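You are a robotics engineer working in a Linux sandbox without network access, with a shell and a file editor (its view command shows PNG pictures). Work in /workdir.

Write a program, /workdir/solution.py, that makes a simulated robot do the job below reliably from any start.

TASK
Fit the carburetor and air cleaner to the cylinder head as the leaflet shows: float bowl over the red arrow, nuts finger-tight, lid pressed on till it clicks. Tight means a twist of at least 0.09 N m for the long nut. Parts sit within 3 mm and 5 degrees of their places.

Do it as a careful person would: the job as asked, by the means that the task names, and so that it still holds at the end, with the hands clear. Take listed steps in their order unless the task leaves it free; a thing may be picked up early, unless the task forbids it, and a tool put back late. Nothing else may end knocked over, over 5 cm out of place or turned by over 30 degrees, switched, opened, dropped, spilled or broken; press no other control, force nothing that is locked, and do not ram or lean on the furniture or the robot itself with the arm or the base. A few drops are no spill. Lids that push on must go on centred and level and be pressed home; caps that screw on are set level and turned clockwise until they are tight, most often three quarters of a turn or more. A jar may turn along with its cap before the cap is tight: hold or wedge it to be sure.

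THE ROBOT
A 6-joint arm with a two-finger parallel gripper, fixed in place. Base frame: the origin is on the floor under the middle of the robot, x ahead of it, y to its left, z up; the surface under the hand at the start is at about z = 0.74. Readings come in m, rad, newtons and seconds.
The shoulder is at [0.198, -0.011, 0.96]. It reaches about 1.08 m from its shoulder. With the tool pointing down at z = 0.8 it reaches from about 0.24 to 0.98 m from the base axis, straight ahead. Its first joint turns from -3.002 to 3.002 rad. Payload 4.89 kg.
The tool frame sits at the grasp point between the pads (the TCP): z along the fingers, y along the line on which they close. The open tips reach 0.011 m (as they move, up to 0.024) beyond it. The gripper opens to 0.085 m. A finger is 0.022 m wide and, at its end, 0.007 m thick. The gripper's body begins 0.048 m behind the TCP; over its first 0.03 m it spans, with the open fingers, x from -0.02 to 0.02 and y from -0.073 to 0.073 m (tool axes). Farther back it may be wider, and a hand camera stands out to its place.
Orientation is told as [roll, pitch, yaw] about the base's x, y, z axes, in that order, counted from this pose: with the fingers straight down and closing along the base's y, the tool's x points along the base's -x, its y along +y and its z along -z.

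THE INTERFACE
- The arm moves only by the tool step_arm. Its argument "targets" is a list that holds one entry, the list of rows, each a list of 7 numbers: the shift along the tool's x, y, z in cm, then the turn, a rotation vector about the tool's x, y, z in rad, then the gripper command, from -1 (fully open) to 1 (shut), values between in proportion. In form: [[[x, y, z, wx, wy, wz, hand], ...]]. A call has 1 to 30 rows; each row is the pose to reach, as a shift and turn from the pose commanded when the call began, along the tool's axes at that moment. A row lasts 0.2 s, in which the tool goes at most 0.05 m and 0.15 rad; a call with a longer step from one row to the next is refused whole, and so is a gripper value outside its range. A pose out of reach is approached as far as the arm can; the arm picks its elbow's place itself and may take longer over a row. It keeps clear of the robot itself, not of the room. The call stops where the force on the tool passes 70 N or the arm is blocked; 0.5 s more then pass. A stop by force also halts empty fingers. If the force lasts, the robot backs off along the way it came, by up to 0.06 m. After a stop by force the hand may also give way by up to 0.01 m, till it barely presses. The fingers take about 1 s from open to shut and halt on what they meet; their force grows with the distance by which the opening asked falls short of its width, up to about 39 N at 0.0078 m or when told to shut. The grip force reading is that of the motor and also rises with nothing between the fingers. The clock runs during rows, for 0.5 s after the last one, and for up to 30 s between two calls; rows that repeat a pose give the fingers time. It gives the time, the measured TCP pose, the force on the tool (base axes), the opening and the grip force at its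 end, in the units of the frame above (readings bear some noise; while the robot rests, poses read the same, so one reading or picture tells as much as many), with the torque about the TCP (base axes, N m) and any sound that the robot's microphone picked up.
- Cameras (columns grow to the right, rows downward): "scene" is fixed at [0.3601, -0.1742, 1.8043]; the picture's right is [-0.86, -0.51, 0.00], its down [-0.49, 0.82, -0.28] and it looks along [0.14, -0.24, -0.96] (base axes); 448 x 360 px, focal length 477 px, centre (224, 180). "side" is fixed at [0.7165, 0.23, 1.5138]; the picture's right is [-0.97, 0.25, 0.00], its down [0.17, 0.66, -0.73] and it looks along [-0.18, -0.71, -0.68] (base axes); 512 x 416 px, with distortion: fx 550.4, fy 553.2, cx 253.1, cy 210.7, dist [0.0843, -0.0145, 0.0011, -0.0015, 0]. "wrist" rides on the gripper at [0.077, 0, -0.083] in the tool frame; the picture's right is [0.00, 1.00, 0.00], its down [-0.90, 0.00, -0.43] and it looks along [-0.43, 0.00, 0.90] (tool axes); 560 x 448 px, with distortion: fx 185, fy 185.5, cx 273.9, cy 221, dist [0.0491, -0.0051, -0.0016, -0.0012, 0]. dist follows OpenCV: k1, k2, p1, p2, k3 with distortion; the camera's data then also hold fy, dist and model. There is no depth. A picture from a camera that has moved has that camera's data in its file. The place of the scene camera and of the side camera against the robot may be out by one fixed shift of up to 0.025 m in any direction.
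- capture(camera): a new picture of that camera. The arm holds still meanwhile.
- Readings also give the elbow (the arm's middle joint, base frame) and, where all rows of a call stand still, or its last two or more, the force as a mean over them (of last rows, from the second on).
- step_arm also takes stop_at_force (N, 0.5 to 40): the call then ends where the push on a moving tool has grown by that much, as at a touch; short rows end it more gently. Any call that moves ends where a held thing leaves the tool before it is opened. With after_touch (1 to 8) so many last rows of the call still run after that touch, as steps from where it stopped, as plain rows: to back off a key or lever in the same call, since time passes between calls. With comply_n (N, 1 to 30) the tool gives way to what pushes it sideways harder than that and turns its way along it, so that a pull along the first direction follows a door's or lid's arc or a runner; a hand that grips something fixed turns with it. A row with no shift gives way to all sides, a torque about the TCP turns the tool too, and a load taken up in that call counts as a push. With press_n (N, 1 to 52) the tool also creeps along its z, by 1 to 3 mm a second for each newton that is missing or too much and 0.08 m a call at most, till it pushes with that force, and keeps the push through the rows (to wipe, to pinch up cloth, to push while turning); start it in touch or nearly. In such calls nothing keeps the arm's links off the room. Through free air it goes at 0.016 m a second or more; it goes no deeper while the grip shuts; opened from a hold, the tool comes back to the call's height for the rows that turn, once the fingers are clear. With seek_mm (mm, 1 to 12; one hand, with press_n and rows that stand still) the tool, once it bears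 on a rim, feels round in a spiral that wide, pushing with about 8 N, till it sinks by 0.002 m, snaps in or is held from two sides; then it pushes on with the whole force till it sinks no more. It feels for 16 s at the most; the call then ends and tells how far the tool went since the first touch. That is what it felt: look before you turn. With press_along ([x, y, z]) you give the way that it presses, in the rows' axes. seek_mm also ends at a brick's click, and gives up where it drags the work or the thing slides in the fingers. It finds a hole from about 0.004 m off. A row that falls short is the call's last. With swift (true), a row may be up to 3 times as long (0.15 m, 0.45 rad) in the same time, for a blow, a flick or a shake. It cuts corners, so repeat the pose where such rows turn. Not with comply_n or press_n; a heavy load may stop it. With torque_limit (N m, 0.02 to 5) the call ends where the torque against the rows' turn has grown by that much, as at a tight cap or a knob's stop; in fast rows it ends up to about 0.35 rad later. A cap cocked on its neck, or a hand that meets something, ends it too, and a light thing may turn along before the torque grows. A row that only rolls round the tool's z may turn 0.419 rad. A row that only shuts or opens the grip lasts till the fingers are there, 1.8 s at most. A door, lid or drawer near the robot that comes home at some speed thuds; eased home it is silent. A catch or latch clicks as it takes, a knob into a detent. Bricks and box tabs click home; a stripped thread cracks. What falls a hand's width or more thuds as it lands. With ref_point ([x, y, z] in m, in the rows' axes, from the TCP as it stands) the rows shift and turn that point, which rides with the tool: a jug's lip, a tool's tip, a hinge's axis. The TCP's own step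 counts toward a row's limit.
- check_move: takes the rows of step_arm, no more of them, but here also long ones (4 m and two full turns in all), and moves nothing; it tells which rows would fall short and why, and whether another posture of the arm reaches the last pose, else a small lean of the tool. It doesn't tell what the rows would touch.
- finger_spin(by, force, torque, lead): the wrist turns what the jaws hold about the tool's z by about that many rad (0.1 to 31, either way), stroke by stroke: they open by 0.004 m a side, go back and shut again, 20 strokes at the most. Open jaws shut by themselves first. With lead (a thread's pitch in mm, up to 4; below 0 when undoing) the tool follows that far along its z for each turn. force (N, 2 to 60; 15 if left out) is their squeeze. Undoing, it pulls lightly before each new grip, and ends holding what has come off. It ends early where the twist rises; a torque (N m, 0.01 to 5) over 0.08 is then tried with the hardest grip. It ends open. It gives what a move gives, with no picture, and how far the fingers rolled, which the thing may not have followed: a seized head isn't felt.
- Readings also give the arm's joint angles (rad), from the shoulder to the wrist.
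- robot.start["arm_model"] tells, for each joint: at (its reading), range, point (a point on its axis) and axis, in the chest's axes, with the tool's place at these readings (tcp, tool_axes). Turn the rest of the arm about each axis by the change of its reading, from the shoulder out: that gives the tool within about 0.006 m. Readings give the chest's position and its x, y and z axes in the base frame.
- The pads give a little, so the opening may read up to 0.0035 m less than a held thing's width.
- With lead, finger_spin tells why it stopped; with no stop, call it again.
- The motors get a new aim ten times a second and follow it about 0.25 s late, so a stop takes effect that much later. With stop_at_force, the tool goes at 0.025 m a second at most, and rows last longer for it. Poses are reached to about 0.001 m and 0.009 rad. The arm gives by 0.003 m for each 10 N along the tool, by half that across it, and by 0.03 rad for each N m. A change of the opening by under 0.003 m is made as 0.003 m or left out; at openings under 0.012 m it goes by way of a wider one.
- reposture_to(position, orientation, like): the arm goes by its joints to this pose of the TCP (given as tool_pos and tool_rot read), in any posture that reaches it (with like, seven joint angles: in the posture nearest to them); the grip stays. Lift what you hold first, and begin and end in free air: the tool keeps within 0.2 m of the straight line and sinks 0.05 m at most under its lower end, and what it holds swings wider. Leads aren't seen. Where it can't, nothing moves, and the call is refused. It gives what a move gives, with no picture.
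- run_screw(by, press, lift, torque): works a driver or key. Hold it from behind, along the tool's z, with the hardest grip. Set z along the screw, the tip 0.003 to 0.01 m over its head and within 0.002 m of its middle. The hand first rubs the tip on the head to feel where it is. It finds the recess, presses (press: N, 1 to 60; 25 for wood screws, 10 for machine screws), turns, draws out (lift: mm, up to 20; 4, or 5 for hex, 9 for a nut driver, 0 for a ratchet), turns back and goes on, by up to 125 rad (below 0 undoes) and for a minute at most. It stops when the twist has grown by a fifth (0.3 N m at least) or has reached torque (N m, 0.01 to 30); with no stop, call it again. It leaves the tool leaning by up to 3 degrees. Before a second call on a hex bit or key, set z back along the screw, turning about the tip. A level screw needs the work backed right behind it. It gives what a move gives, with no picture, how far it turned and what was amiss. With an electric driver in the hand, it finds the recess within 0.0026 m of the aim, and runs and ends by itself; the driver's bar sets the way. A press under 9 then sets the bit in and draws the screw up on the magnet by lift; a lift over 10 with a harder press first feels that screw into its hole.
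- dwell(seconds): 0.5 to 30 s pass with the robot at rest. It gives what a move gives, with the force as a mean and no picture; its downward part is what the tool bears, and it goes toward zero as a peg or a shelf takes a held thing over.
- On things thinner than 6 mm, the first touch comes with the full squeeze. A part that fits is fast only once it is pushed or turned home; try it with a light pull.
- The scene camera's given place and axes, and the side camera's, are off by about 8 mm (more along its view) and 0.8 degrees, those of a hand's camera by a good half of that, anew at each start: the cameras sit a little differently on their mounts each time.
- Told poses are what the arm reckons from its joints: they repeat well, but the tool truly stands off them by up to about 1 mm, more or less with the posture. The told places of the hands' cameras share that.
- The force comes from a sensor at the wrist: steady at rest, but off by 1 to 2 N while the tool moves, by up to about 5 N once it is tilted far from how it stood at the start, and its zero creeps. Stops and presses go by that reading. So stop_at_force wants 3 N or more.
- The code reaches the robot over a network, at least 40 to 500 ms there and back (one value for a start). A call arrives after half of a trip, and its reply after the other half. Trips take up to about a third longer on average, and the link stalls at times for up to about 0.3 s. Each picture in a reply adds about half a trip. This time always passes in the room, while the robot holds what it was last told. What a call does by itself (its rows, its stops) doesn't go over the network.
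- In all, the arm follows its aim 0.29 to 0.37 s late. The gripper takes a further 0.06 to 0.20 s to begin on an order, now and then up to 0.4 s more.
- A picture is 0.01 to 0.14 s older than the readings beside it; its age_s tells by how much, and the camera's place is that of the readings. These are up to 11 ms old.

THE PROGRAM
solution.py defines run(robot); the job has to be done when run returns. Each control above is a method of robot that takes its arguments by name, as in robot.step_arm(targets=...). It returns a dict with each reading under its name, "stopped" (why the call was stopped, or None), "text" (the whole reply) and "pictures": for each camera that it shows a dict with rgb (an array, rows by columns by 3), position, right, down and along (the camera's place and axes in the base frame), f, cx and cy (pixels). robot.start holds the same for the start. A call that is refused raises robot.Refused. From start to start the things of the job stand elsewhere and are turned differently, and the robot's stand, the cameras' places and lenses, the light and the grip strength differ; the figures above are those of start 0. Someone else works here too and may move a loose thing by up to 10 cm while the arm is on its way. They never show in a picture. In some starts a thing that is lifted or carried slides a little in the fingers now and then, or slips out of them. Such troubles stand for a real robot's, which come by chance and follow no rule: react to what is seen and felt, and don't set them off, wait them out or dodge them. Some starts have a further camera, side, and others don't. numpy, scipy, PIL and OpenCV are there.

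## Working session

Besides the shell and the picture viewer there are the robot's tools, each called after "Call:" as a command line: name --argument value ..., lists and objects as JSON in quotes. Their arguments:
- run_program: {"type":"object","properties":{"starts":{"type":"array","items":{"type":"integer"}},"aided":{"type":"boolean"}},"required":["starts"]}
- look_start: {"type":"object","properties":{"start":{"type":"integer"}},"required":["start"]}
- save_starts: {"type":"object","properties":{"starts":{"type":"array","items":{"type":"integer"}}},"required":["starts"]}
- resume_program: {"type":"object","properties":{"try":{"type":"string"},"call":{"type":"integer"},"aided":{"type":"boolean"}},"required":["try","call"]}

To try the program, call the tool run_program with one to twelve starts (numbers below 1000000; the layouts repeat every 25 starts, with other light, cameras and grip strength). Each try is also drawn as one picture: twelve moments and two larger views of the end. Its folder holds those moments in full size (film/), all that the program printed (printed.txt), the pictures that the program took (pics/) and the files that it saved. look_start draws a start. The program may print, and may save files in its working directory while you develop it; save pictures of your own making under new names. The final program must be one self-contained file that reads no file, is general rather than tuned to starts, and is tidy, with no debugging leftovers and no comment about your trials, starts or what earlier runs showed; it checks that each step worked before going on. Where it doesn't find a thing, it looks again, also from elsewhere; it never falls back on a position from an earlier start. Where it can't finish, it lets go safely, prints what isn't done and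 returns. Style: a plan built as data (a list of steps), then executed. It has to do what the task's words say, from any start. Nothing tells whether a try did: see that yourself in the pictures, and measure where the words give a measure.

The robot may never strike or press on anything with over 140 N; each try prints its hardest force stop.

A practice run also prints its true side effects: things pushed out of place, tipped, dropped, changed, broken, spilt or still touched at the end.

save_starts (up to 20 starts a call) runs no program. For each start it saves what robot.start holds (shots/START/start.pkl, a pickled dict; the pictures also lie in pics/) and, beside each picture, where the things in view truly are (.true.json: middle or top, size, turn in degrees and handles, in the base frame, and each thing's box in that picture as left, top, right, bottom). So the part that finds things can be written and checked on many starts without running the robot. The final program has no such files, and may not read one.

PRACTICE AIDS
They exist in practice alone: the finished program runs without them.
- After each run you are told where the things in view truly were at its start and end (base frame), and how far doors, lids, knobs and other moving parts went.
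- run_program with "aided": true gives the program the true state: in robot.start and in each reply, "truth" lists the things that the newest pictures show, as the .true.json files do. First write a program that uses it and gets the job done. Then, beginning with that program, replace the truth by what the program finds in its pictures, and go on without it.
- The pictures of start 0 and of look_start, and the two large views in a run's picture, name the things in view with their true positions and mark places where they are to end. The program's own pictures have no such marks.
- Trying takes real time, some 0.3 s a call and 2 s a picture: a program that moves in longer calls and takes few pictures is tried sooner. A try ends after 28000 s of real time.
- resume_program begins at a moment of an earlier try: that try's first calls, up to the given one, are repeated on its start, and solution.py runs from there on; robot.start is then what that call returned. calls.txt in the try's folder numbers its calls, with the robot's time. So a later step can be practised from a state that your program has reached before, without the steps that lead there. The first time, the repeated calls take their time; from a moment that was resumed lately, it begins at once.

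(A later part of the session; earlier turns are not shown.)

```bash
cd /workdir && cat src/d_find.py
```

```text
# ---------------------------------------------------------------- finding and fitting

# How far a guess may be off, along and about x, y and z.
LYING = np.array([0.01, 0.01, 0.0005, 0.002, 0.002, 0.2])
TUMBLED = np.array([0.01, 0.01, 0.0005, 0.002, 0.002, 0.01])
RAISED = np.array([0.01, 0.01, 0.002, 0.01, 0.01, 0.2])
LOOSE = np.array([0.01, 0.01, 0.008, 0.15, 0.15, 0.2])
STACKED = np.array([0.002, 0.002, 0.001, 0.03, 0.03, 0.05])
LEVEL = np.array([0.002, 0.002, 0.0005, 0.002, 0.002, 0.05])
GRIPPED = np.array([0.002, 0.002, 0.0001, 0.001, 0.001, 0.02])
SLIDING = np.array([0.001, 0.0001, 0.001, 0.001, 0.02, 0.005])
SWINGING = np.array([0.001, 0.0001, 0.001, 0.02, 0.06, 0.08])

# How far from the model's edges, in pixels, each round of a fit looks.
NEAR = (4, 3, 2, 1.5, 1.5)
FAR = (12, 12, 8, 6, 4, 3, 2, 1.5)

# Where fits of a held thing begin, in the tool's axes.
SLIDES = [Pose.flat(MM * np.array([x, 0, z]), 0) for x, z in product((0, -3, 3, -6, 6, -9, 9), (0, 3, 6, 9))]
SWINGS = [Pose(slide.p, turn(swing)) for slide in SLIDES[::2]
          for swing in (*np.outer((-0.15, 0.15, -0.3, 0.3), Y), Z * -0.1, Z * 0.1)]


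def tint(log_colours):
    red, green, blue = np.moveaxis(log_colours, -1, 0)
    return np.stack([(red + green + blue) / 3, red - green, blue - green], -1)


def bench_colour(views, middle, z):
    sheet = Sheet(middle, 0.2, 0.3, 0.004, bearing(middle))
    laid = [sheet.lay(view, z) for view in views]
    return np.median(np.concatenate([tint(colours[sharp > 0]) for colours, sharp in laid]), 0)


def not_bench(views, sheet, z, bench):
    """Marks the cells of the sheet at which most pictures show another colour than the bench's."""
    laid = [sheet.lay(view, z) for view in views]
    return sum(sharpness ** 2 * (np.any(np.abs(tint(colours) - bench) > (0.55, 0.16, 0.16), -1) - 0.6)
               for colours, sharpness in laid) > 0


def colours_at(points, views, bench):
    """The median tint of each point that is in view."""
    seen = np.full((len(views), len(points), 3), np.nan)
    for row, view in zip(seen, views):
        pixels = view.project(points)
        row[view.sees(pixels)] = (tint(view.sample(view.log, pixels)) - bench)[view.sees(pixels)]
    return np.nanmedian(seen[:, np.isfinite(seen[..., 0]).any(0)], 0) if np.isfinite(seen).any() else seen[0, :0]


def colour_match(model, pose, views, bench):
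    """From 0 to 1: how well the pictures show the model's colours on what faces up at this pose."""
    marks, hues = {}, {}
    for surface in model.patches:
        points = surface.points[surface.normals @ pose.R[2] > 0.6]
        points = points[~model.edges.hidden(points, pose.R[2])]
        seen = colours_at(pose(points), views, bench) if len(points) else []
        if len(seen) > 2:
            middle, spread = COLOURS[surface.colour]
            off_hue = np.median(seen, 0)[1:] - hues.setdefault(surface.colour, np.median(seen, 0)[1:])
            marks.setdefault(surface.colour, []).extend(
                1 / (1 + np.sum(((seen - middle) / spread) ** 4, 1) + (np.linalg.norm(off_hue) / 0.1) ** 4))
    return float(np.prod([np.mean(mark) for mark in marks.values()]) ** (1 / len(marks))) if marks else 0.0


def edge_field(views, sheet, z):
    """Edge directions (as doubled angles) on the plane at height z, averaged over the pictures."""
    total, weight = 0.0, 0.0
    for view in views:
        colours, sharpness = sheet.lay(view, z)
        colours = cv2.GaussianBlur(tint(colours) * np.float32([1, 1.5, 1.5]), (0, 0), 0.7)
        slope = cv2.Sobel(colours, -1, 1, 0, scale=1 / 8) + 1j * cv2.Sobel(colours, -1, 0, 1, scale=1 / 8)
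        total = total + sharpness ** 2 * np.sum(slope ** 2, -1) / (np.sum(np.abs(slope) ** 2, -1) + 0.04 ** 2)
        weight = weight + sharpness ** 2
    return total / (weight + 0.02)


def peaks(score, count, apart):
    """The cells (column, row) of the highest local maxima."""
    rows, columns = np.nonzero((score >= cv2.dilate(score, np.ones((apart, apart)))) & (score > 0))
    order = np.argsort(-score[rows, columns])[:count]
    return np.column_stack([columns[order], rows[order]])


def layers(model, lie):
    """The level edges that show from above when the model lies so, in the fullest bands of height."""
    up = lie.R[2]
    points, along, _ = model.edges.seen_from(10 * up)
    keep = np.abs(along @ up) < 0.7
    for aside in (*lie.R[:2], *-lie.R[:2]):
        keep &= ~model.edges.hidden(points, unit(up + 0.4 * aside), 0.0015)
    points, along = lie(points[keep]), along[keep] @ lie.R.T
    found, total = [], len(points)
    while len(found) < 4 and len(points) > 0.12 * total:
        near = np.abs(points[:, 2] - points[:, 2:]) < 0.004
        band = near[near.sum(1).argmax()]
        found.append((points[band], np.arctan2(along[band, 1], along[band, 0])))
        points, along = points[~band], along[~band]
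    return found


def search(model, lie, views, sheet, bench, avoid=(), supports=()):
    """The poses on the sheet at which the model, at the height and tilt of `lie`, is most like the pictures.

    They keep out of all that is in `avoid`, and near to one of the `supports`, if any are given.
    """
    bands = layers(model, lie)
    total = sum(len(points) for points, _ in bands)
    span = max(np.linalg.norm(points[:, :2], axis=1).max() for points, _ in bands) / sheet.step
    half = int(span) + 2
    fields = [edge_field(views, sheet, points[:, 2].mean()) for points, _ in bands]
    planes = [[cv2.GaussianBlur(part.astype(np.float32), (0, 0), 0.7) for part in (field.real, field.imag)]
              for field in fields]
    sweep = np.pi if model.symmetric and abs(lie.R[2, 2]) > 0.999 else 2 * np.pi
    best, best_angle = np.zeros((2,) + fields[0].shape, np.float32)
    for angle in np.linspace(0, sweep, int(sweep * span / 1.8) + 1, endpoint=False):
        score = 0
        for (points, directions), pair in zip(bands, planes):
            cells = np.round(points @ turn_z(angle).T / sheet.step).astype(int) + half
            for plane, wave in zip(pair, (np.cos, np.sin)):
                kernel = np.zeros((2 * half + 1, 2 * half + 1), np.float32)
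                np.add.at(kernel, (cells[:, 1], cells[:, 0]), -wave(2 * (directions + angle)) / total)
                score = score + cv2.filter2D(plane, -1, kernel, borderType=cv2.BORDER_CONSTANT)
        best_angle[score > best] = angle
        best = np.maximum(best, score)
    cells, floor = peaks(best, 2000, 9), lie(model.corners)[:, 2].min()
    if avoid:
        cells = cells[gap(avoid, sheet.point(cells, floor + 0.006)) > 0]
    if supports:
        cells = cells[gap(supports, sheet.point(cells, floor)) < span * sheet.step]
    found = []
    for (column, row), flip in product(cells[:24], (0.0, np.pi)[:2 - model.symmetric]):
        pose = Pose.flat(sheet.point([column, row], 0), sheet.frame.yaw + best_angle[row, column] + flip) @ lie
        found.append((float(best[row, column]) * (0.1 + 0.9 * colour_match(model, pose, views, bench)), pose))
    return sorted(found, key=lambda entry: -entry[0])[:4]


def nearest_edges(edges, pose, view, reach):
    """For each edge point in view: where the picture shows an edge within `reach` pixels, and how clearly."""
    points, along, outward = edges.seen_from(pose.inverse()(view.camera.p))
    pixels = view.project(pose(points))
    across = unit(view.project(pose(points + along * 1e-4)) - pixels)[:, ::-1] * [1, -1]
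    across *= np.where(np.sum(across * (view.project(pose(points + outward * 1e-4)) - pixels), 1) < 0, -1, 1)[:, None]
    offsets = np.arange(-reach - 1, reach + 1.01, 0.5)
    path = pixels[:, None] + across[:, None] * offsets[:, None]
    sideways = across[:, None, ::-1] * [0.7, -0.7]
    profile = sum(view.sample(view.soft, path + k * sideways) for k in (-1, 0, 1)) / 3
    slope = np.linalg.norm(profile[:, 2:] - profile[:, :-2], axis=2)
    before, here, after = slope[:, :-2], slope[:, 1:-1], slope[:, 2:]
    merit = here / (here + 0.1) * ((here >= before) & (here > after)) / (1 + (offsets[2:-2] / reach) ** 2)
    pick = np.arange(len(points)), merit.argmax(1)
    bow = np.minimum(before[pick] - 2 * here[pick] + after[pick], -1e-6)
    shift = offsets[2:-2][pick[1]] + np.clip(0.25 * (before[pick] - after[pick]) / bow, -0.25, 0.25)
    clarity = (merit[pick] > 0) * here[pick] ** 2 / (here[pick] ** 2 + 0.04 ** 2)
    shown = view.sees(pixels)
    return points[shown], (pixels + across * shift[:, None])[shown], across[shown], clarity[shown]


def fit(edges, guess, views, slack, axes=np.eye(3), reaches=NEAR):
    """Lays the edges on the pictures.  Gives the pose, and the share of the edges that the pictures show there."""
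    def posed(x):
        return Pose(guess.p + axes @ x[:3], turn(axes @ x[3:6]) @ guess.R)

    slack = np.r_[slack, 0.3]           # the last unknown is how much blur widens the thing, in pixels
    state, share = np.zeros(7), 0.0
    for reach in reaches:
        found = [(view, *nearest_edges(edges, posed(state), view, reach)) for view in views]
        clarity = np.concatenate([entry[4] for entry in found])
        if len(clarity) < 20:
            return guess, 0.0

        def errors(x):
            pose = posed(x)
            return np.concatenate([np.sum((view.project(pose(points)) - pixels) * across, 1) + x[6]
                                   for view, points, pixels, across, _ in found])

        for _ in range(3):
            error = errors(state)
            slopes = np.column_stack([errors(state + nudge) - error for nudge in 1e-5 * np.eye(7)]) / 1e-5 * slack
            weight = clarity / (1 + (error / (reach * (0.3 if reach <= 4 else 0.6))) ** 2) ** 2
            state += slack * np.linalg.solve(slopes.T @ (slopes * weight[:, None]) + np.eye(7),
                                             -slopes.T @ (error * weight) - state / slack)
        share = float(np.mean(clarity * (np.abs(errors(state)) < 0.8)))
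    return posed(state), share


@dataclass
class Sighting:
    pose: Pose
    like: float                 # from 0 to 1: how much the pictures look like the model there
    weight: float               # grows with the edges that this explains, too


def sighting(model, guess, views, bench, slack, reaches=NEAR):
    pose, share = fit(model.edges, guess, views, slack, reaches=reaches)
    like = share * np.sqrt(colour_match(model, pose, views, bench))
    shown = sum(len(model.edges.seen_from(pose.inverse()(view.camera.p))[0]) for view in views)
    return Sighting(pose, like, like * np.sqrt(shown))


def by_place(model, sightings):
    """Groups sightings that overlap, each group by weight; the likeliest group first."""
    size, places = np.linalg.norm(model.bulk[0].half), []
    for seen in sorted(sightings, key=lambda seen: -seen.weight):
        near = [place for place in places if np.linalg.norm(place[0].pose(model.centre) - seen.pose(model.centre)) < size]
        if near:
            near[0].append(seen)
        else:
            places.append([seen])
    return sorted(places, key=lambda place: -place[0].like * place[0].weight)


def spot(model, lies, views, sheet, bench, slack, avoid=(), supports=(), slanted=()):
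    """Sightings of the model on the sheet, in about one of these lies: the best one at each place, the likeliest first.

    Slanted views only help to judge.
    """
    guesses = [entry for lie in lies for entry in search(model, lie, views, sheet, bench, avoid, supports)]
    guesses = [pose for _, pose in sorted(guesses, key=lambda entry: -entry[0])[:min(3 + len(lies), 40)]]
    floors = np.array([lie(model.corners)[:, 2].min() for lie in lies])
    alikes = [ORIGIN] + [alike for alike in model.alikes if slack is LOOSE or alike.tilt < 0.1]
    nudges = [Pose(0.005 * way[:3], turn(0.14 * way[3:])) for way in (*np.eye(6)[2:5], *-np.eye(6)[2:5]) if slack is LOOSE]
    found = []
    for count in (3, 1, 0):
        for guess, reaches in product(guesses, (NEAR, FAR) if slack is LOOSE else (NEAR,)):
            seen = sighting(model, guess, [*views, *slanted], bench, slack, reaches)
            afloat = np.abs(floors - seen.pose(model.corners)[:, 2].min()).min()
            trespass = sum(np.mean(piece.distance(seen.pose(model.edges.point)) < -0.003) for piece in avoid)
            trust = np.interp(afloat, [0.002, 0.008], [1, 0.75]) * np.interp(trespass, [0.02, 0.1], [1, 0.6])
            found.append(Sighting(seen.pose, trust * seen.like, trust * seen.weight))
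        places = by_place(model, found)
        leaders = [seen.pose for place, share in zip(places, (count, count // 2)) for seen in place[:share]]
        guesses = [pose @ alike for pose, alike in product(leaders, alikes)]
        for pose, nudge in product(leaders, nudges):
            middle = ORIGIN.shifted(pose(model.centre))
            guesses.append(middle @ nudge @ middle.inverse() @ pose)
    return [place[0] for place in places] or [Sighting(ORIGIN, 0.0, 0.0)]


def traced(edges, pose, view, frame):
    """The edges just where this picture shows them, told in `frame`."""
    points, pixels, across, clarity = nearest_edges(edges, pose, view, 2)
    depth = view.camera.inverse()(pose(points))[:, 2:]
    here, along, outward = ((frame.inverse() @ view.camera)(view.rays(pixels + step) * depth)[clarity > 0.3]
                            for step in (0, across[:, ::-1] * [1, -1], across))
    return Edges.of(here / MM, unit(along - here), unit(outward - here))


def best_fit(edges, guess, offsets, views, slack, margin, axes=np.eye(3)):
    """The best of the fits that begin at these offsets from the guess.  One that ends far off must win by `margin`."""
    fits = [fit(edges, guess @ offset, views, slack, axes) for offset in offsets]
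    return max(fits, key=lambda entry: entry[1] - margin * (not entry[0].near(guess, 0.002, 1.0)))


def followed(edges, before, view):
    """The pose of a held thing that may have slid or swung in the fingers, and the share of its edges shown there."""
    pose, share = fit(edges, before, [view], SLIDING, before.R)
    if share < 0.6:
        pose, share = best_fit(edges, before, SLIDES, [view], SLIDING, 0.2, before.R)
    swung = fit(edges, pose, [view], SWINGING, before.R)
    pose, share = swung if swung[1] > share + 0.09 else (pose, share)
    if share < 0.45:
        swung = best_fit(edges, before, SWINGS, [view], SWINGING, 0.0, before.R)
        pose, share = swung if swung[1] > share + 0.15 else (pose, share)
    return pose, share


def stayed(edges, before, view):
    """The same for a thing too small and shiny to be followed: its share is zero if it has slid."""
    middle = edges.point.mean(0)
    sight, shares = unit(before(middle) - view.camera.p), {True: 0.0, False: 0.0}
    for slide in SLIDES:
        pose, share = fit(edges, before @ slide, [view], SLIDING, before.R)
        same = bool(np.linalg.norm(np.cross(pose(middle) - before(middle), sight)) < 0.0015)
        shares[same] = max(shares[same], share)
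    return before, shares[True] * (shares[False] < shares[True] + 0.1)


def bright_specks(views, sheet, z):
    """Small bright grey spots on an even ground, such as a nut makes from afar, the clearest first."""
    laid = [sheet.lay(view, z) for view in views]
    weight = sum(sharpness ** 2 for _, sharpness in laid)
    shine = sum(tint(colours) @ np.float32([0.5, -1.2, 1.0]) * sharpness ** 2 for colours, sharpness in laid)
    shine = cv2.GaussianBlur(shine / (weight + 1e-6), (0, 0), 1.6)
    ring = cv2.circle(np.zeros((25, 25), np.uint8), (12, 12), 9, 1, 2)
    high, low = cv2.dilate(shine, ring), cv2.erode(shine, ring)
    return sheet.point(peaks((shine - high) / (0.5 + high - low) * weight / (weight + 0.05), 30, 9), z)
```

```bash
cd /workdir && cat src/e_arm.py src/f_plan.py
```

```text
# ---------------------------------------------------------------- the arm

SHOULDER = np.array([0.06, 0.0, 0.96])
UPPER_ARM, FOREARM = 0.425, 0.392
FULL_OPENING = 0.085


def posture(tool):
    """The arm at a tool pose: its first joint's angle, its last joint's, and the corners of its wrist from the hand up."""
    wrist = tool.p - 0.242 * tool.R[:, 2]
    swing = bearing(wrist - SHOULDER) - np.arcsin(0.134 / max(np.hypot(*(wrist - SHOULDER)[:2]), 0.135))
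    beside = heading(swing + np.pi / 2)
    ahead = unit(np.cross(tool.R[:, 2], beside))
    roll = np.arctan2(np.cross(-ahead, tool.R[:, 0]) @ tool.R[:, 2], -ahead @ tool.R[:, 0])
    return swing, roll, (wrist, wrist - 0.1 * ahead, wrist - 0.1 * ahead - 0.127 * beside)


def arm_balls(tool):
    """Balls (x, y, z, radius) that fill the wrist and the forearm."""
    swing, _, (wrist, corner, forearm_end) = posture(tool)
    span = np.linalg.norm(forearm_end - SHOULDER)
    bend = np.arccos(np.clip((FOREARM ** 2 + span ** 2 - UPPER_ARM ** 2) / (2 * FOREARM * span), -1, 1))
    elbow = forearm_end + turn(heading(swing + np.pi / 2) * bend) @ unit(SHOULDER - forearm_end) * FOREARM
    joints = np.column_stack([[wrist, (wrist + corner) / 2, corner, (corner + forearm_end) / 2, forearm_end],
                              [0.058, 0.048, 0.058, 0.048, 0.058]])
    return np.vstack([joints, np.linspace([*forearm_end, 0.043], [*elbow, 0.072], 17)])


def reachable(tool, span=0.815):
    swing, roll, (wrist, _, forearm_end) = posture(tool)
    return (np.hypot(*(wrist - SHOULDER)[:2]) > 0.21 and 0.24 < np.linalg.norm(forearm_end - SHOULDER) < span
            and abs(swing) < 1.82 and abs(roll) < 2.98)


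class OutOfReach:
    """What lies too near to the shoulder, or too far from it, for the hand."""

    @staticmethod
    def distance(points):
        radius = np.linalg.norm((points - SHOULDER)[..., :2], axis=-1)
        return np.minimum(radius - 0.25, 1.1 - radius)


def strain(tool):
    """A cost for postures near the limits of the arm."""
    _, roll, (_, _, forearm_end) = posture(tool)
    span = np.linalg.norm(forearm_end - SHOULDER)
    return 0.02 * abs(roll) + float(np.interp(span, [0.24, 0.42, 0.78, 0.808, 0.815], [0.36, 0, 0, 0.06, 0.5]))


def lean_and_twist(tool):
    """Splits the tool's orientation into a turn about the vertical and a lean that follows it."""
    lean = unit(np.cross(-UP, tool.R[:, 2])) * lean_of(tool)
    return lean, bearing((turn(-lean) @ tool.R @ DOWN_AXES)[:, 0])


def way(start, goal, pace):
    """Poses along the straight line, turning the way round that the last joint allows."""
    (lean_a, twist_a), (lean_b, twist_b) = lean_and_twist(start), lean_and_twist(goal)
    (swing_a, roll_a, _), (swing_b, roll_b, _) = posture(start), posture(goal)
    twist = (swing_b - swing_a) - (roll_b - roll_a)
    twist += wrap(twist_b - twist_a - twist)
    angle = abs(twist) + np.linalg.norm(lean_b - lean_a)
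    count = int(max(np.linalg.norm(goal.p - start.p) / pace, angle / 0.14) + 0.999) or 1
    return [Pose(start.p + share * (goal.p - start.p),
                 turn(lean_a + share * (lean_b - lean_a)) @ turn_z(twist_a + share * twist) @ DOWN_AXES)
            for share in np.arange(1, count + 1) / count]


def nearest_between(start, goal, point):
    """The pose on the straight way that is nearest to the point."""
    step = start.inverse() @ goal
    share = np.clip(start.inverse()(point) @ step.p / max(step.p @ step.p, 1e-12), 0, 1)
    return start @ Pose(share * step.p, turn(share * turn_of(step.R)))


class Hand:
    """The robot's controls, in terms of poses in the base frame as the hand camera's data tell it."""

    def __init__(self, robot):
        self.robot = robot
        self.fix = np.zeros(6)
        self.asked = FULL_OPENING
        self.carrying = False
        self.offsets = [np.zeros(3)]        # from the tool's readings to the camera's data
        self.note(robot.start)
        self.mount = Pose(CAMERA_IN_TOOL, self.pose.R.T @ told_place(robot.start["pictures"]["wrist"]).R)

    def note(self, reply):
        self.reply = reply
        axes = Rotation.from_euler("xyz", reply["tool_rot"]).as_matrix() @ DOWN_AXES
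        self.aim = self.pose = Pose(reply["tool_pos"] + np.median(self.offsets[-9:], 0), axes)
        self.force = np.array(reply["contact_force"])
        self.opening = reply["grip_width"]
        self.gripping = reply["finger_force"] > 1.5

    def order(self, control, **arguments):
        try:
            self.note(getattr(self.robot, control)(**arguments))
        except self.robot.Refused as refusal:
            raise Trouble(f"the robot refused a move ({refusal})")

    def follow(self, poses, **options):
        """Runs rows on a straight way.  They count from the pose last commanded, which is followed up as `aim`."""
        start = self.aim
        steps = [start.inverse() @ pose for pose in poses]
        rows = [[*map(float, 100 * step.p), *map(float, turn_of(step.R)), float(1 - 2 * self.asked / FULL_OPENING)]
                for step in steps]
        self.order("step_arm", targets=[rows], **options)
        aim = nearest_between(start, poses[-1], self.pose.p) if self.reply["stopped"] else poses[-1]
        if aim.near(self.pose, 0.003, 0.03):
            error = aim.inverse() @ self.pose
            far = not start.near(aim, 0.02, 0.05)       # in short moves the wrist stays where it is, within its play
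            self.aim = aim @ Pose(error.p / 4, turn(far * turn_of(error.R) / 3))

    def move(self, goal, pace=0.03, touch=None):
        """Goes straight to the goal, by `pace` in each row.  Tells whether a touch stopped it."""
        options = {"stop_at_force": touch} if touch else {}
        for _ in range(len(way(self.aim, goal, pace)) // 20 + 3):
            poses = way(self.aim, goal, pace)[:20]
            self.follow(poses + poses[-1:] * (3 if pace > 0.003 else 0), **options)
            why = self.reply["stopped"] or ""
            if "left the tool" in why:
                if self.carrying:
                    raise Trouble("it slipped in the fingers")
            elif why and touch:
                return True
            elif why:
                raise Trouble("the arm met something")
            elif self.pose.near(goal, 0.003, 0.03):
                return False
        raise Trouble("the arm fell short of a pose")

    def creep(self, goal, touch=4):
        """Nears the goal in short steps, so that a touch stays light.  Tells whether there was one."""
        back, force = self.aim.p - goal.p, self.force
        return any(self.move(goal.shifted(unit(back) * left), 0.0011, touch) or (self.force - force) @ unit(back) > 2.2
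                   for left in [*np.arange(np.linalg.norm(back) - 0.002, 0.001, -0.002), 0.0])

    def rise(self, by):
        self.move(self.aim.shifted(UP * by), 0.012)

    def grip(self, opening):
        self.asked = float(np.clip(opening, 0, FULL_OPENING))
        self.follow([self.aim] * 7)

    def look(self):
        picture = self.robot.capture(camera="wrist")["pictures"]["wrist"]
        self.pose = told_place(picture) @ self.mount.inverse()
        self.offsets.append(self.pose.p - self.reply["tool_pos"])
        return View(picture, self.fix, self.pose, self.opening)


# ---------------------------------------------------------------- room to move

def finger_balls(opening):
    """Balls (x, y, z, radius) that fill the fingers, in the tool frame."""
    pad, tip = opening / 2 / MM, tip_reach(opening) / MM
    return MM * np.array([(x, side * (pad + radius), tip - back, radius) for side in (-1, 1)
                          for back, radius in ((3.5, 3.7), (11, 4.2), (20, 5), (31, 7))
                          for x in (radius - 11, 0, 11 - radius)])


def body_balls(opening):
    pad, tip = opening / 2 / MM, tip_reach(opening) / MM
    knuckles = [(x, side * y, z, radius) for side in (-1, 1) for x in (-7, 7)
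                for y, z, radius in ((pad + 11, tip - 46, 12), (pad / 2 + 30, -42, 13), (58, -62, 14), (20, -62, 14))]
    trunk = [(0, 0, z, 40) for z in (-92, -130, -170, -205)]
    return MM * np.array(knuckles + trunk + [(82, 0, -94, 21), (55, 0, -110, 20)])


def lowest(balls, tool):
    return (tool(balls[:, :3])[:, 2] - balls[:, 3]).min()


def clearance(tool, opening, blocks, floor, held=None):
    """The least distance of arm, hand and held points from the blocks; of all but the fingers from the floor."""
    arm, body, fingers = arm_balls(tool), body_balls(opening), finger_balls(opening)
    carried = np.zeros((0, 3)) if held is None else tool(held)
    centres = np.vstack([arm[:, :3], tool(body[:, :3]), tool(fingers[:, :3]), carried])
    radii = np.concatenate([arm[:, 3], body[:, 3], fingers[:, 3], np.zeros(len(carried))])
    over_floor = (centres[:, 2] - radii - floor)[:len(arm) + len(body)].min()
    return min([over_floor] + [(piece.distance(centres) - radii).min() for piece in blocks])


def route(start, goal, room):
    """Waypoints up, across and down: the shortest such way that reach and `room(pose)` allow."""
    def raised(pose, z, pull):
        return Pose(at_height(pose.p, max(z, pose.p[2])) - heading(bearing(pose.p - SHOULDER)) * pull, pose.R)

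    def stops(z, pull_out, pull_in):
        return [start, raised(start, z, pull_out), raised(goal, z, pull_in), goal]

    def spare(a, b):
        """The least room on a leg, beyond a margin that shrinks toward the ends of the route."""
        return min(room(pose) - min(0.025, 0.2 * pose.gap_to(start)[0], 0.2 * pose.gap_to(goal)[0])
                   if reachable(pose) or pose.near(start, 0.01, 0.1) else -1.0 for pose in way(a, b, 0.02))

    way_out = cache(lambda z, pull: spare(start, raised(start, z, pull)))
    way_in = cache(lambda z, pull: spare(raised(goal, z, pull), goal))
    heights, pulls = [0.0] * start.near(goal, 0.05, 0.5) + [0.86, 0.89, 0.92, 0.97, 1.02, 1.08], (0, 0.04, 0.1, 0.2)
    options = sorted(product(heights, pulls, pulls),
                     key=lambda option: np.linalg.norm(np.diff([stop.p for stop in stops(*option)], axis=0), axis=1).sum())
    best, best_room = None, -0.008
    for z, pull_out, pull_in in options:
        if best_room <= 0 and min(way_out(z, pull_out), way_in(z, pull_in)) > best_room:
            _, out, back, _ = stops(z, pull_out, pull_in)
            least = min(way_out(z, pull_out), way_in(z, pull_in), spare(out, back))
            if least > best_room:
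                best, best_room = [out, back, goal], least
    if best is None:
        raise NoWay("there is no clear way for the arm")
    return best


@dataclass
class Grasp:
    tool: Pose                  # in the part's frame
    width: float
    fits: bool
    cost: float
    opening: float
    approach: np.ndarray        # in the part's frame: the side from which the hand comes
    skims: bool = False         # from there the hand feels its way down till the fingertips bear


def grasps(model, floor, far):
    """All ways to hold a part that keep the fingers above `floor`, the plainest first.

    The hand may lean about the line on which it closes; for a far part, that line may slope as well.
    """
    leans, slopes = (np.arange(-60, 61, 2.5), np.arange(-25, 26, 2.5)) if far else (np.arange(-60, 61, 7.5), [0])
    found = []
    for pinch, side, lean, slope in product(model.pinches, (-1, 1), np.radians(leans), np.radians(slopes)):
        deepest = MM * pinch.floor if pinch.skims else max(MM * pinch.floor, floor)
        if deepest > MM * (pinch.floor + 2) or lean > np.radians(pinch.steepest) or (slope and pinch.skims):
            continue
        yaw = np.radians(pinch.across) + side * np.pi / 2
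        axes = turn(heading(yaw) * slope) @ tool_axes(yaw, lean)
        width = MM * pinch.width / np.cos(slope)
        touch = MM * np.array(pinch.touch) - UP * width / 2 * abs(np.sin(slope))
        cover = min(MM * pinch.touch[2] - deepest, 0.006 if slope else 1)
        if slope and touch[2] - cover - (width / 2 + 0.012) * abs(np.sin(slope)) < floor:
            continue
        sine, cosine = abs(np.sin(lean)), np.cos(lean)
        inward = min(0.011, cover / (2 * sine + 1e-9))
        on_pad = [np.sign(lean) * (0.011 - inward), 0, tip_reach(width) - (cover - inward * sine) / cosine]
        tool = Pose(touch - axes @ on_pad + UP * 0.0025 * pinch.skims, axes)
        cost = pinch.cost + lean ** 2 + 0.1 * (lean > 0) + 3 * abs(slope) + 0.5 * bool(slope)
        found += [Grasp(tool, width, pinch.fits and not slope, cost + extra, width + play, UP, pinch.skims)
                  for play, extra in ((0.014, 0), (0.008, 0.05), (0.005, 0.3))]
    return sorted(found, key=lambda grasp: grasp.cost)


def stances(model, held, width):
    """Ways to stand a held part on the bench that leave room for the hand, the most upright first."""
    lean = lean_of(held.inverse())
    for tilt in np.arange(max(0, lean - 1.3), lean + 0.01, 0.12):
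        stance = model.resting(turn(unit(np.cross(UP, held.R[2])) * tilt))
        stance = stance.shifted(UP * max(0, 0.0005 - lowest(finger_balls(width + 0.011), stance @ held.inverse())))
        if lowest(body_balls(width + 0.011), stance @ held.inverse()) > 0.012:
            yield stance


def rescues(model, pose, floor):
    """All ways to pick up a part however it lies, first those by which it can be set down most upright."""
    found = []
    for (axis, width, middle), side, lean in product(model.handles, (-1, 1), np.radians(np.arange(-64, 65, 8))):
        across, width = side * pose.R @ axis, MM * width
        yaw, slope = bearing(across) - np.pi / 2, np.arcsin(np.clip(across[2], -1, 1))
        roll = turn(heading(yaw) * slope)
        axes = pose.R.T @ roll @ tool_axes(yaw, lean)
        for (depth, aside), play in product(product((0.012, 0.008, 0.005, 0.002), (0, -0.007, 0.007)), (0.016, 0.008)):
            tool = Pose(MM * np.array(middle) - axes @ [aside, 0, tip_reach(width) - depth], axes)
            fingers, body = finger_balls(width + 0.004), body_balls(width + play)
            if (lowest(finger_balls(width + play), pose @ tool) > floor and lowest(body, pose @ tool) > floor + 0.006
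                    and all((solid.distance(tool(balls[:, :3])) > balls[:, 3] - 0.001).all()
                            for solid in model.edges.solids for balls in (fingers, body))):
                tilt = next((stance.tilt for stance in stances(model, tool.inverse(), width)), np.pi)
                cost = (1.5 * tilt + 0.3 * lean ** 2 + 0.8 * abs(slope) + 30 * (0.012 - depth) + 20 * (0.016 - play)
                        + 10 * abs(aside) + 4 * np.linalg.norm(MM * np.array(middle) - model.centre))
                found.append(Grasp(tool, width, False, cost, width + play, roll[:, 2] @ pose.R))
    return sorted(found, key=lambda grasp: grasp.cost)


def fingertips_on(point, opening):
    """Tool poses that have the lowest edge of the fingertips on this point, the most upright first."""
    for lean, yaw in product((0, -0.3, -0.6, -0.9), np.arange(12) * np.pi / 6):
        axes = tool_axes(bearing(point - SHOULDER) + yaw, lean)
        yield Pose(point - axes @ [0.011 * np.sign(lean), 0, tip_reach(opening)], axes)


def viewpoints(point, distance, swing, slant):
    """Tool poses from which the hand camera has the point in clear view, the nearest to the wish first."""
    sight = turn(Y * -np.interp(distance, [0.09, 0.13], [0, 0.25])) @ Z
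    leans = sorted((0, 0.2, 0.4, 0.6), key=lambda lean: abs(lean - slant))
    for farther, lean, share in product((0, 0.05, 0.1, 0.18), leans, (1, 0.7, 0.4, 0)):
        axes = tool_axes(bearing(point - SHOULDER) + share * swing, lean)
        yield Pose(point - axes @ (CAMERA_IN_TOOL + (distance + farther) * sight), axes)
```

```bash
cd /workdir && sed -n 1,350p src/g_job.py
```

```text
# ---------------------------------------------------------------- the plan

@dataclass(eq=False)
class Step:
    model: Model
    seat: float                 # mm over the bench: where its underside comes to rest when set on
    entry: float                # mm: where its underside meets the studs or the lip that guide it
    x: float = 0.0              # mm along the studs
    on_base: bool = False       # guided by the air cleaner base, not by the studs
    finish: str = ""            # what is done once it is set on


PLAN = [
    Step(PORT_GASKET, PORT_Z, STUD_TIP_Z),
    Step(INSULATOR, 65.5, STUD_TIP_Z),
    Step(CARB_GASKET, 79.5, STUD_TIP_Z),
    Step(CARBURETOR, 81, STUD_TIP_Z),
    Step(SPACER, 133, STUD_TIP_Z),
    Step(BASE, 137, STUD_TIP_Z),
    Step(NUT, 147.8, STUD_TIP_Z, x=-STUD_X, finish="tighten"),
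    Step(NUT, 147.8, STUD_TIP_Z, x=STUD_X, finish="tighten"),
    Step(FILTER, 141, 149, on_base=True),
    Step(FOAM, 169, 174, on_base=True),
    Step(LID, 142.5, 149, on_base=True, finish="press"),
]
BASE_STEP = PLAN[5]
FLOOR_Z = 141                   # mm: the floor of the base, on which the nuts and the lid end
HEAD_BODY = slice(1, 4)         # of the head's blocks; a fallen part may lie on its plate or hang on its studs
HOVER = 0.045
LIKE = 0.3                      # a likeness above this shows a thing that is expected there
NUT_TORQUE = 0.16
TRIES = 14
NUT_STANDS = [(0.09, -1.5, 0.4), (0.09, 1.5, 0.4), (0.09, 0, 0.4)]        # views: distance, swing, slant
FALLEN_STANDS = [(0.14, -1.3, 0.4), (0.14, 1.3, 0.4), (0.14, 0, 0)]
ACROSS = np.arange(-0.54, 0.55, 0.18)
SWEEPS = [[(0.68, 1.0, ACROSS, 0.0), (0.46, 0.98, ACROSS[::-1], 0.0)],          # rows of views over the whole bench
          [(0.4, 1.0, ACROSS, -1.2), (0.66, 1.04, ACROSS[::-1], 1.2)]]
FEELING = 0.9 * MM * np.array([(x, y, 0) for x, y in ((0, 0), (0, 0), (1, 0), (-1, 0), (0, 1), (0, -1), (1, 1), (-1, -1),
                                                      (1, -1), (-1, 1), (2, 0), (-2, 0), (0, 2), (0, -2))])
MISFITS = [Pose(MM * np.array([x, y, z]), turn([roll, pitch, 0])) for x, y, z, roll, pitch in
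           [(x, y, 0, 0, 0) for x, y in product((0, -5, 5, -10, 10), (0, -5, 5))]
           + [(0, 0, 4, roll, pitch) for roll, pitch in ((0.16, 0), (-0.16, 0), (0, 0.07), (0, -0.07))]
           + [(0, 0, z, 0, 0) for z in (4, 8, 12, 16)]]
NUT_MISFITS = [NUT_LYING @ Pose.flat(UP * z * MM, yaw) @ end @ NUT_LYING.inverse()
               for z, yaw, end in product((0, 3, 6), (0, -0.35, 0.35), (ORIGIN, NUT_ON_HEAD))]


@dataclass
class Hold:
    """A part in the fingers."""
    step: Step
    grasp: Grasp
    pads: Pose                  # in the tool frame: where the pads met the part; it goes along if the part slides
    part: Pose                  # in the frame `pads`
    outline: Edges              # in the frame `pads`: what the hand camera saw of the part when it was gripped

    @property
    def pose(self):
        return self.pads @ self.part


# ---------------------------------------------------------------- the job

class Job:
    def __init__(self, robot):
        self.hand = Hand(robot)
        scene = robot.start["pictures"]["scene"]
        along = np.array(scene["along"])
        self.middle = scene["position"] + along * (BENCH_Z - scene["position"][2]) / along[2]
        self.z = BENCH_Z
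        self.bench = None       # its colour
        self.head = None
        self.base = None        # the air cleaner base's pose under the nuts
        self.fixed = []         # blocks of what stays in place
        self.leaflet = []       # those of them that are the leaflet
        self.places = {}        # step: where its part was last seen
        self.stands = {}        # step: its part's place on the gasket stand
        self.fallen = set()     # steps whose parts may not lie right side up
        self.done = []
        self.hold = None
        self.tried = []         # tool poses at which the fingers did not get their part
        self.area = None        # the part of the bench that the job's things stood on
        self.foreign = None     # where other things stand, and all that is far from the area

    # ---- moving

    def blocks(self, without=None):
        return self.fixed + [piece.at(pose) for step, pose in self.places.items() if step is not without
                             for piece in step.model.bulk]

    def room(self, tool, opening, blocks, rise=HOVER, approach=UP):
        """The least clearance on the way down to this pose; none if it is out of reach."""
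        if not (reachable(tool) and reachable(tool.shifted(approach * rise))):
            return 0.0
        least = np.inf
        for shift in np.outer((0, 0.025, 0.05, 0.075, 0.1), approach):
            if least > 0:
                least = min(least, clearance(tool.shifted(shift), opening, blocks, self.z + 0.006))
        return least

    def travel(self, goal, opening=None):
        hand = self.hand
        step = self.hold and self.hold.step
        blocks, points = self.blocks(step), self.hold.pose(step.model.points) if step else None
        widest = max(hand.opening, opening or 0)
        stops = route(hand.pose, goal, lambda tool: clearance(tool, widest, blocks, self.z, points))
        for stop in stops:
            if not hand.pose.near(stop, 0.002, 0.02):
                hand.move(stop)
            hand.asked = opening or hand.asked

    def view(self, point, distance, swing=0.0, slant=0.0):
        blocks = self.blocks()
        for tool in viewpoints(point, distance, swing, slant):
            headroom = 0.016 if self.foreign.distance(tool.p) > 0.08 else 0.065
            if (reachable(tool, 0.805) and clearance(tool, FULL_OPENING, blocks, self.z) > 0.012
                    and lowest(finger_balls(FULL_OPENING), tool) > self.z + headroom):
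                with suppress(NoWay):
                    self.travel(tool, FULL_OPENING)
                    return self.hand.look()
        raise Trouble("there is no place to look from")

    # ---- looking

    def sweep(self, radius, z, offsets, swing=0.0):
        """Pictures from a row of places across the bench."""
        ahead, views = bearing(self.middle), []
        for offset in offsets:
            tool = Pose(heading(ahead) * radius + heading(ahead + np.pi / 2) * offset + UP * z, tool_axes(ahead + swing))
            if reachable(tool, 0.805) and clearance(tool, FULL_OPENING, self.blocks(), self.z) > 0.012:
                with suppress(NoWay):
                    self.travel(tool, FULL_OPENING)
                    views.append(self.hand.look())
        return views

    def whole_bench(self):
        return Sheet(self.middle + heading(bearing(self.middle)) * 0.04, 0.42, 0.7, 0.002, bearing(self.middle))

    def survey(self):
        """Calibrates the hand camera, and finds the head, the leaflet and the parts."""
        hand, ahead = self.hand, bearing(self.middle)
        radius = np.clip(np.hypot(*self.middle[:2]), 0.6, 0.72)
        views = self.sweep(radius, 1.04, (-0.36, -0.18, 0, 0.18, 0.36))
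        focus = heading(ahead) * (radius - 0.1) + UP * BENCH_Z
        for swing, lean, height in ((1.45, 0, 0.3), (0, -0.5, 0.34), (-1.45, 0, 0.3), (0, 0.3, 0.3)):
            axes = tool_axes(ahead + swing, lean)
            sight = axes @ [-np.sin(0.3), 0, np.cos(0.3)]
            place = focus + sight * height / sight[2] - axes @ CAMERA_IN_TOOL
            self.travel(Pose(at_height(place, max(place[2], 0.97)), axes))
            views.append(hand.look())
        hand.fix, self.z = calibrate(views[1:4] + views[5:], focus + heading(ahead) * 0.1)
        for view in views:
            view.correct(hand.fix)
        self.bench = bench_colour(views[:5], self.middle, self.z)
        sheet, level = self.whole_bench(), ORIGIN.shifted(UP * self.z)
        head = spot(HEAD, [level], views, sheet, self.bench, LYING)[0]
        if head.like < LIKE / 2:
            others = self.sweep(radius - 0.15, 1.04, (0.4, 0.13, -0.13, -0.4), 0.8)
            head = spot(HEAD, [level], others, sheet, self.bench, LYING)[0]
        if head.like < LIKE / 2:
            raise Trouble("the cylinder head was not found")
        self.head, self.fixed = head.pose, [piece.at(head.pose) for piece in HEAD.bulk]
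        for score, pose in search(LEAFLET, level, views, sheet, self.bench)[:2]:
            if score > 0.4 and pose.R[:, 1] @ heading(ahead) > 0:
                self.leaflet += [piece.at(pose) for piece in LEAFLET.bulk]
        self.fixed += self.leaflet
        self.note_places([step for step in PLAN if step.model is not NUT], views)
        self.stands = {step: pose for step, pose in self.places.items() if pose.p[2] > self.z + 0.008}
        self.fixed += [STAND.at(pose) for pose in self.stands.values()]
        self.chart(views)
        self.note_places([step for step in PLAN if step.model is NUT], views)
        close = [self.view(self.head(UP * STUD_TIP_Z * MM), 0.14, swing) for swing in (-1.4, 1.4, 0)]
        head = sighting(HEAD, self.head, close, self.bench, LYING)
        if head.like < LIKE:
            raise Trouble("the cylinder head could not be measured")
        self.head = head.pose

    def note_places(self, steps, views):
        for step in steps:
            for guess in self.locate(step, views)[:1]:
                self.places[step] = guess

    def chart(self, views):
        """Maps the area of the job's things, and what else stands on the bench that is larger than a nut."""
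        sheet = Sheet(self.middle, 0.6, 0.9, 0.004, bearing(self.middle))
        points = sheet.point(sheet.cells, self.z + 0.005)
        hull = cv2.convexHull(sheet.cell([pose.p for pose in (self.head, *self.places.values())]))
        self.area = Region(sheet, cv2.fillConvexPoly(np.zeros(points.shape[:2], np.uint8), hull, 1) > 0)
        others = not_bench(views, sheet, self.z, self.bench) & (gap(self.blocks(), points) > 0.03)
        _, labels, sizes, _ = cv2.connectedComponentsWithStats(np.uint8(others))
        others &= sizes[labels, cv2.CC_STAT_AREA] > 30
        self.foreign = Region(sheet, others | (self.area.distance(points) > 0.27))

    def sight(self, step, views, sheet, heights=(), props=(0.4,), slanted=()):
        """Sightings of the step's part on the sheet: on the bench, its stand, or things of these heights."""
        model = step.model
        if step in self.fallen:
            lies = [lie.shifted(UP * self.z) for lie in model.lies(props)]
            lies += [lie.shifted(UP * z) for lie in model.lies(props[1::2]) for z in heights
                     if model is NUT or abs(lie.R[2, 2]) > 0.87]
            slack, avoid = LOOSE, self.leaflet + self.fixed[HEAD_BODY]
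        else:
            lies, slack, avoid = [ORIGIN.shifted(UP * self.z)], LYING, self.fixed[:len(HEAD.bulk)]
        lies += [ORIGIN.shifted(UP * (self.z + model.rest))] * bool(model.rest)
        avoid = [OutOfReach, *([self.foreign, *self.blocks(step)] if model is NUT else avoid)]
        supports = [BENCH.at(ORIGIN.shifted(UP * self.z)), *self.blocks(step)]
        return spot(model, lies, views, sheet, self.bench, slack, avoid, supports, slanted)

    def locate(self, step, views):
        """Where on the bench the step's part may be, as well as pictures from afar can tell, the likeliest first."""
        if step.model is NUT:
            specks = bright_specks(views, self.whole_bench(), self.z + 0.009)
            specks = specks[gap([OutOfReach, self.foreign, *self.blocks(step)], specks) > 0.008]
            return [Pose.flat(at_height(speck, self.z), 0) for speck in specks[:3]]
        return [seen.pose for seen in self.sight(step, views, self.whole_bench())[:2] if seen.like > LIKE / 2]

    def look_at(self, step):
        """Looks closely at a part that should lie right side up where it was seen, and notes its pose."""
        model, middle = step.model, at_height(self.places[step](step.model.centre), self.z)
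        stands = NUT_STANDS if model is NUT else [(0.15, 1.3)] * (not model.symmetric) + [(0.15, 0)]
        seen = self.sight(step, [self.view(middle, *stand) for stand in stands], Sheet(middle, 0.09, 0.09, 0.001))[0]
        if seen.like > model.like:
            self.places[step] = seen.pose
        return seen.like > model.like

    def supports(self, step, point, radius):
        """The heights of what the step's part may have come to lie on, within this radius of a point."""
        tops = [piece.points()[:, 2].max() for piece in self.blocks(step)
                if piece.half[:2].min() > 0.012 and piece.distance(at_height(point, piece.pose.p[2])) < radius]
        if np.hypot(*(point - self.head.p)[:2]) < 0.04:         # it may hang on the studs
            tops += [self.seat(step, z).p[2] for z in np.arange(STUD_TIP_Z, step.seat, -13)]
        return {round(z / 0.003) * 0.003 for z in tops if z < self.z + 0.2}

    def look_round(self, step, guess, radius):
        """Looks for the step's part round this pose, however it may lie.  Gives its likeness and its pose."""
        model, small = step.model, step.model is NUT
        self.places[step] = guess
        middle, pitch = guess(model.centre), 0.001 if small else 0.002
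        over_head = np.hypot(*(middle - self.head.p)[:2]) < 0.04
        point = at_height(middle, self.seat(step).p[2] if over_head else self.z)
        wide = [self.view(point, 0.17 if small else 0.23, swing) for swing in (-1.3, 1.3, 0)]
        seen = self.sight(step, wide, Sheet(middle, radius, radius, pitch), self.supports(step, middle, 0.1))[0]
        if seen.like < 0.6 * model.like_fallen:
            return 0.0, guess
        self.places[step], middle = seen.pose, seen.pose(model.centre)
        close = [self.view(middle, *stand) for stand in (NUT_STANDS if small else FALLEN_STANDS)]
        views, slanted = (close, []) if small else (wide + close[2:], close[:2])
        heights = self.supports(step, middle, 0.02)
        seen = self.sight(step, views, Sheet(middle, 0.08, 0.08, pitch), heights, (0.22, 0.45, 0.7), slanted)[0]
        pose = seen.pose
        if (abs(pose.R[2, 0]) < 0.25) if small else (pose.tilt < 0.08):
            z = min({self.z, self.z + model.rest, *heights}, key=lambda z: abs(z - pose(model.corners)[:, 2].min()))
            level = Pose.flat(at_height(pose(model.centre), z), pose.yaw) @ model.resting(np.eye(3))
            pose = fit(model.edges, level, views, LYING if z == self.z else RAISED)[0]
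        return seen.like, pose

    def find(self, step):
        """Looks where the part was last seen, then round about, then all over the bench."""
        if step.model is NUT:           # it mostly falls on its side, as it lay at first
            self.fallen.discard(step)
        with suppress(Trouble):
            if step in self.places and step not in self.fallen and self.look_at(step):
                return
        self.fallen.add(step)
        like, pose = 0.0, None
        for radius, guess in self.guesses(step):
            with suppress(Trouble):
                like, pose = max((like, pose), self.look_round(step, guess, radius), key=lambda entry: entry[0])
            if like > step.model.like_sure:
                break
        if like < step.model.like_fallen:
            raise Lost("it was not found")
        self.places[step] = pose

    def guesses(self, step):
        """Poses round which to look for the step's part, each with how far round."""
        if step in self.places:
            yield 0.17 if step.model is NUT else 0.21, self.places[step]
        for rows in SWEEPS:
            for guess in self.locate(step, [view for row in rows for view in self.sweep(*row)]):
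                yield 0.09, guess

    def measure_hold(self):
        """Looks whether the part has slid in the fingers, and gives its pose in the tool frame."""
        hold, hand = self.hold, self.hand
        view = hand.look()
        before = hand.pose @ hold.pads
        pads, share = (stayed if hold.step.model is NUT else followed)(hold.outline, before, view)
        if share < 0.3 or not hand.gripping:
            raise Trouble("it is not seen where it was gripped")
        hold.pads = hand.pose.inverse() @ pads
        return hold.pose

    # ---- choosing

    def seat(self, step, z=None):
        frame = Pose.flat(at_height(self.base.p, self.head.p[2]), self.base.yaw) if step.on_base else self.head
        return frame @ Pose.flat(MM * np.array([step.x, 0, z or step.seat]), 0)

    def goals(self, step):
        """The poses in which the part is in its place."""
        if step.model is NUT:
            return [self.seat(step) @ Pose.flat((0, 0, 0), yaw) @ NUT_LYING.inverse() for yaw in np.arange(24) * np.pi / 12]
        return [self.seat(step), self.seat(step) @ HALF_TURN][:1 + step.model.symmetric]

    def release_pose(self, step, goal, held):
        """As low as the hand can bring the part, before its fingers meet the stack or its palm the studs."""
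        tool = goal @ held.inverse()
        stack = self.head.p[2] + MM * (FLOOR_Z if step.finish else step.seat)
        return tool.shifted(UP * max(0, stack + 0.0007 - lowest(finger_balls(self.hand.opening), tool),
                                     self.head.p[2] + MM * (STUD_TIP_Z - 30) - tool.p[2]))

    def room_to_set(self, step, goal, held, opening, blocks):
        tool = self.release_pose(step, goal, held)
        rise = (goal @ held.inverse()).p[2] + MM * (self.clear_height(step) - step.seat) - tool.p[2]
        return self.room(tool.shifted(UP * 0.002), opening, blocks, rise)

    def best_goal(self, step, held, opening):
        """The cost and the pose of the best way to set on a part that is held like this, or None."""
        blocks, found = self.blocks(step), []
        for goal in self.goals(step):
            tool = self.release_pose(step, goal, held)
            if (lean_of(tool) < (1.3 if step.model is NUT else 0.56)
                    and self.room_to_set(step, goal, held, opening, blocks) > 0.001):
                found.append((0.4 * lean_of(tool) ** 2 + strain(tool), goal))
        return min(found, key=lambda entry: entry[0], default=None)

    def clear_height(self, step):
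        """In mm: the height at which the part's underside passes over all that is on the head."""
        tops = [self.places[other](other.model.points)[:, 2].max() for other in self.done]
        return max([STUD_TIP_Z] + [(top - self.head.p[2]) / MM for top in tops]) + 12

    def choose(self, step, pose, options, must_fit=False):
        """The best of these grasps on the part at this pose: one that can set it on, else one that can move it."""
        blocks, best = self.blocks(step), (np.inf, None)
        for grasp in options:
            if grasp.cost > best[0]:
                break
            tool = pose @ grasp.tool
            room = self.room(tool, grasp.opening, blocks, HOVER, pose.R @ grasp.approach) if grasp.fits or not must_fit else 0
            if room > (0.012 if must_fit else 0.001):
                goal = grasp.fits and self.best_goal(step, grasp.tool.inverse(), grasp.opening)
                if goal or not must_fit:
                    cost = (grasp.cost + (goal[0] if goal else 2.0) + strain(tool) + 150 * max(0, 0.005 - room)
                            + sum(tool.near(other, 0.003, 0.05) for other in self.tried))
                    best = min(best, (cost, replace(grasp, fits=bool(goal), cost=cost)), key=lambda entry: entry[0])
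        return best[1]

    def grasp_for(self, step, pose):
        """The best grasp on the step's part at this pose, or None."""
```

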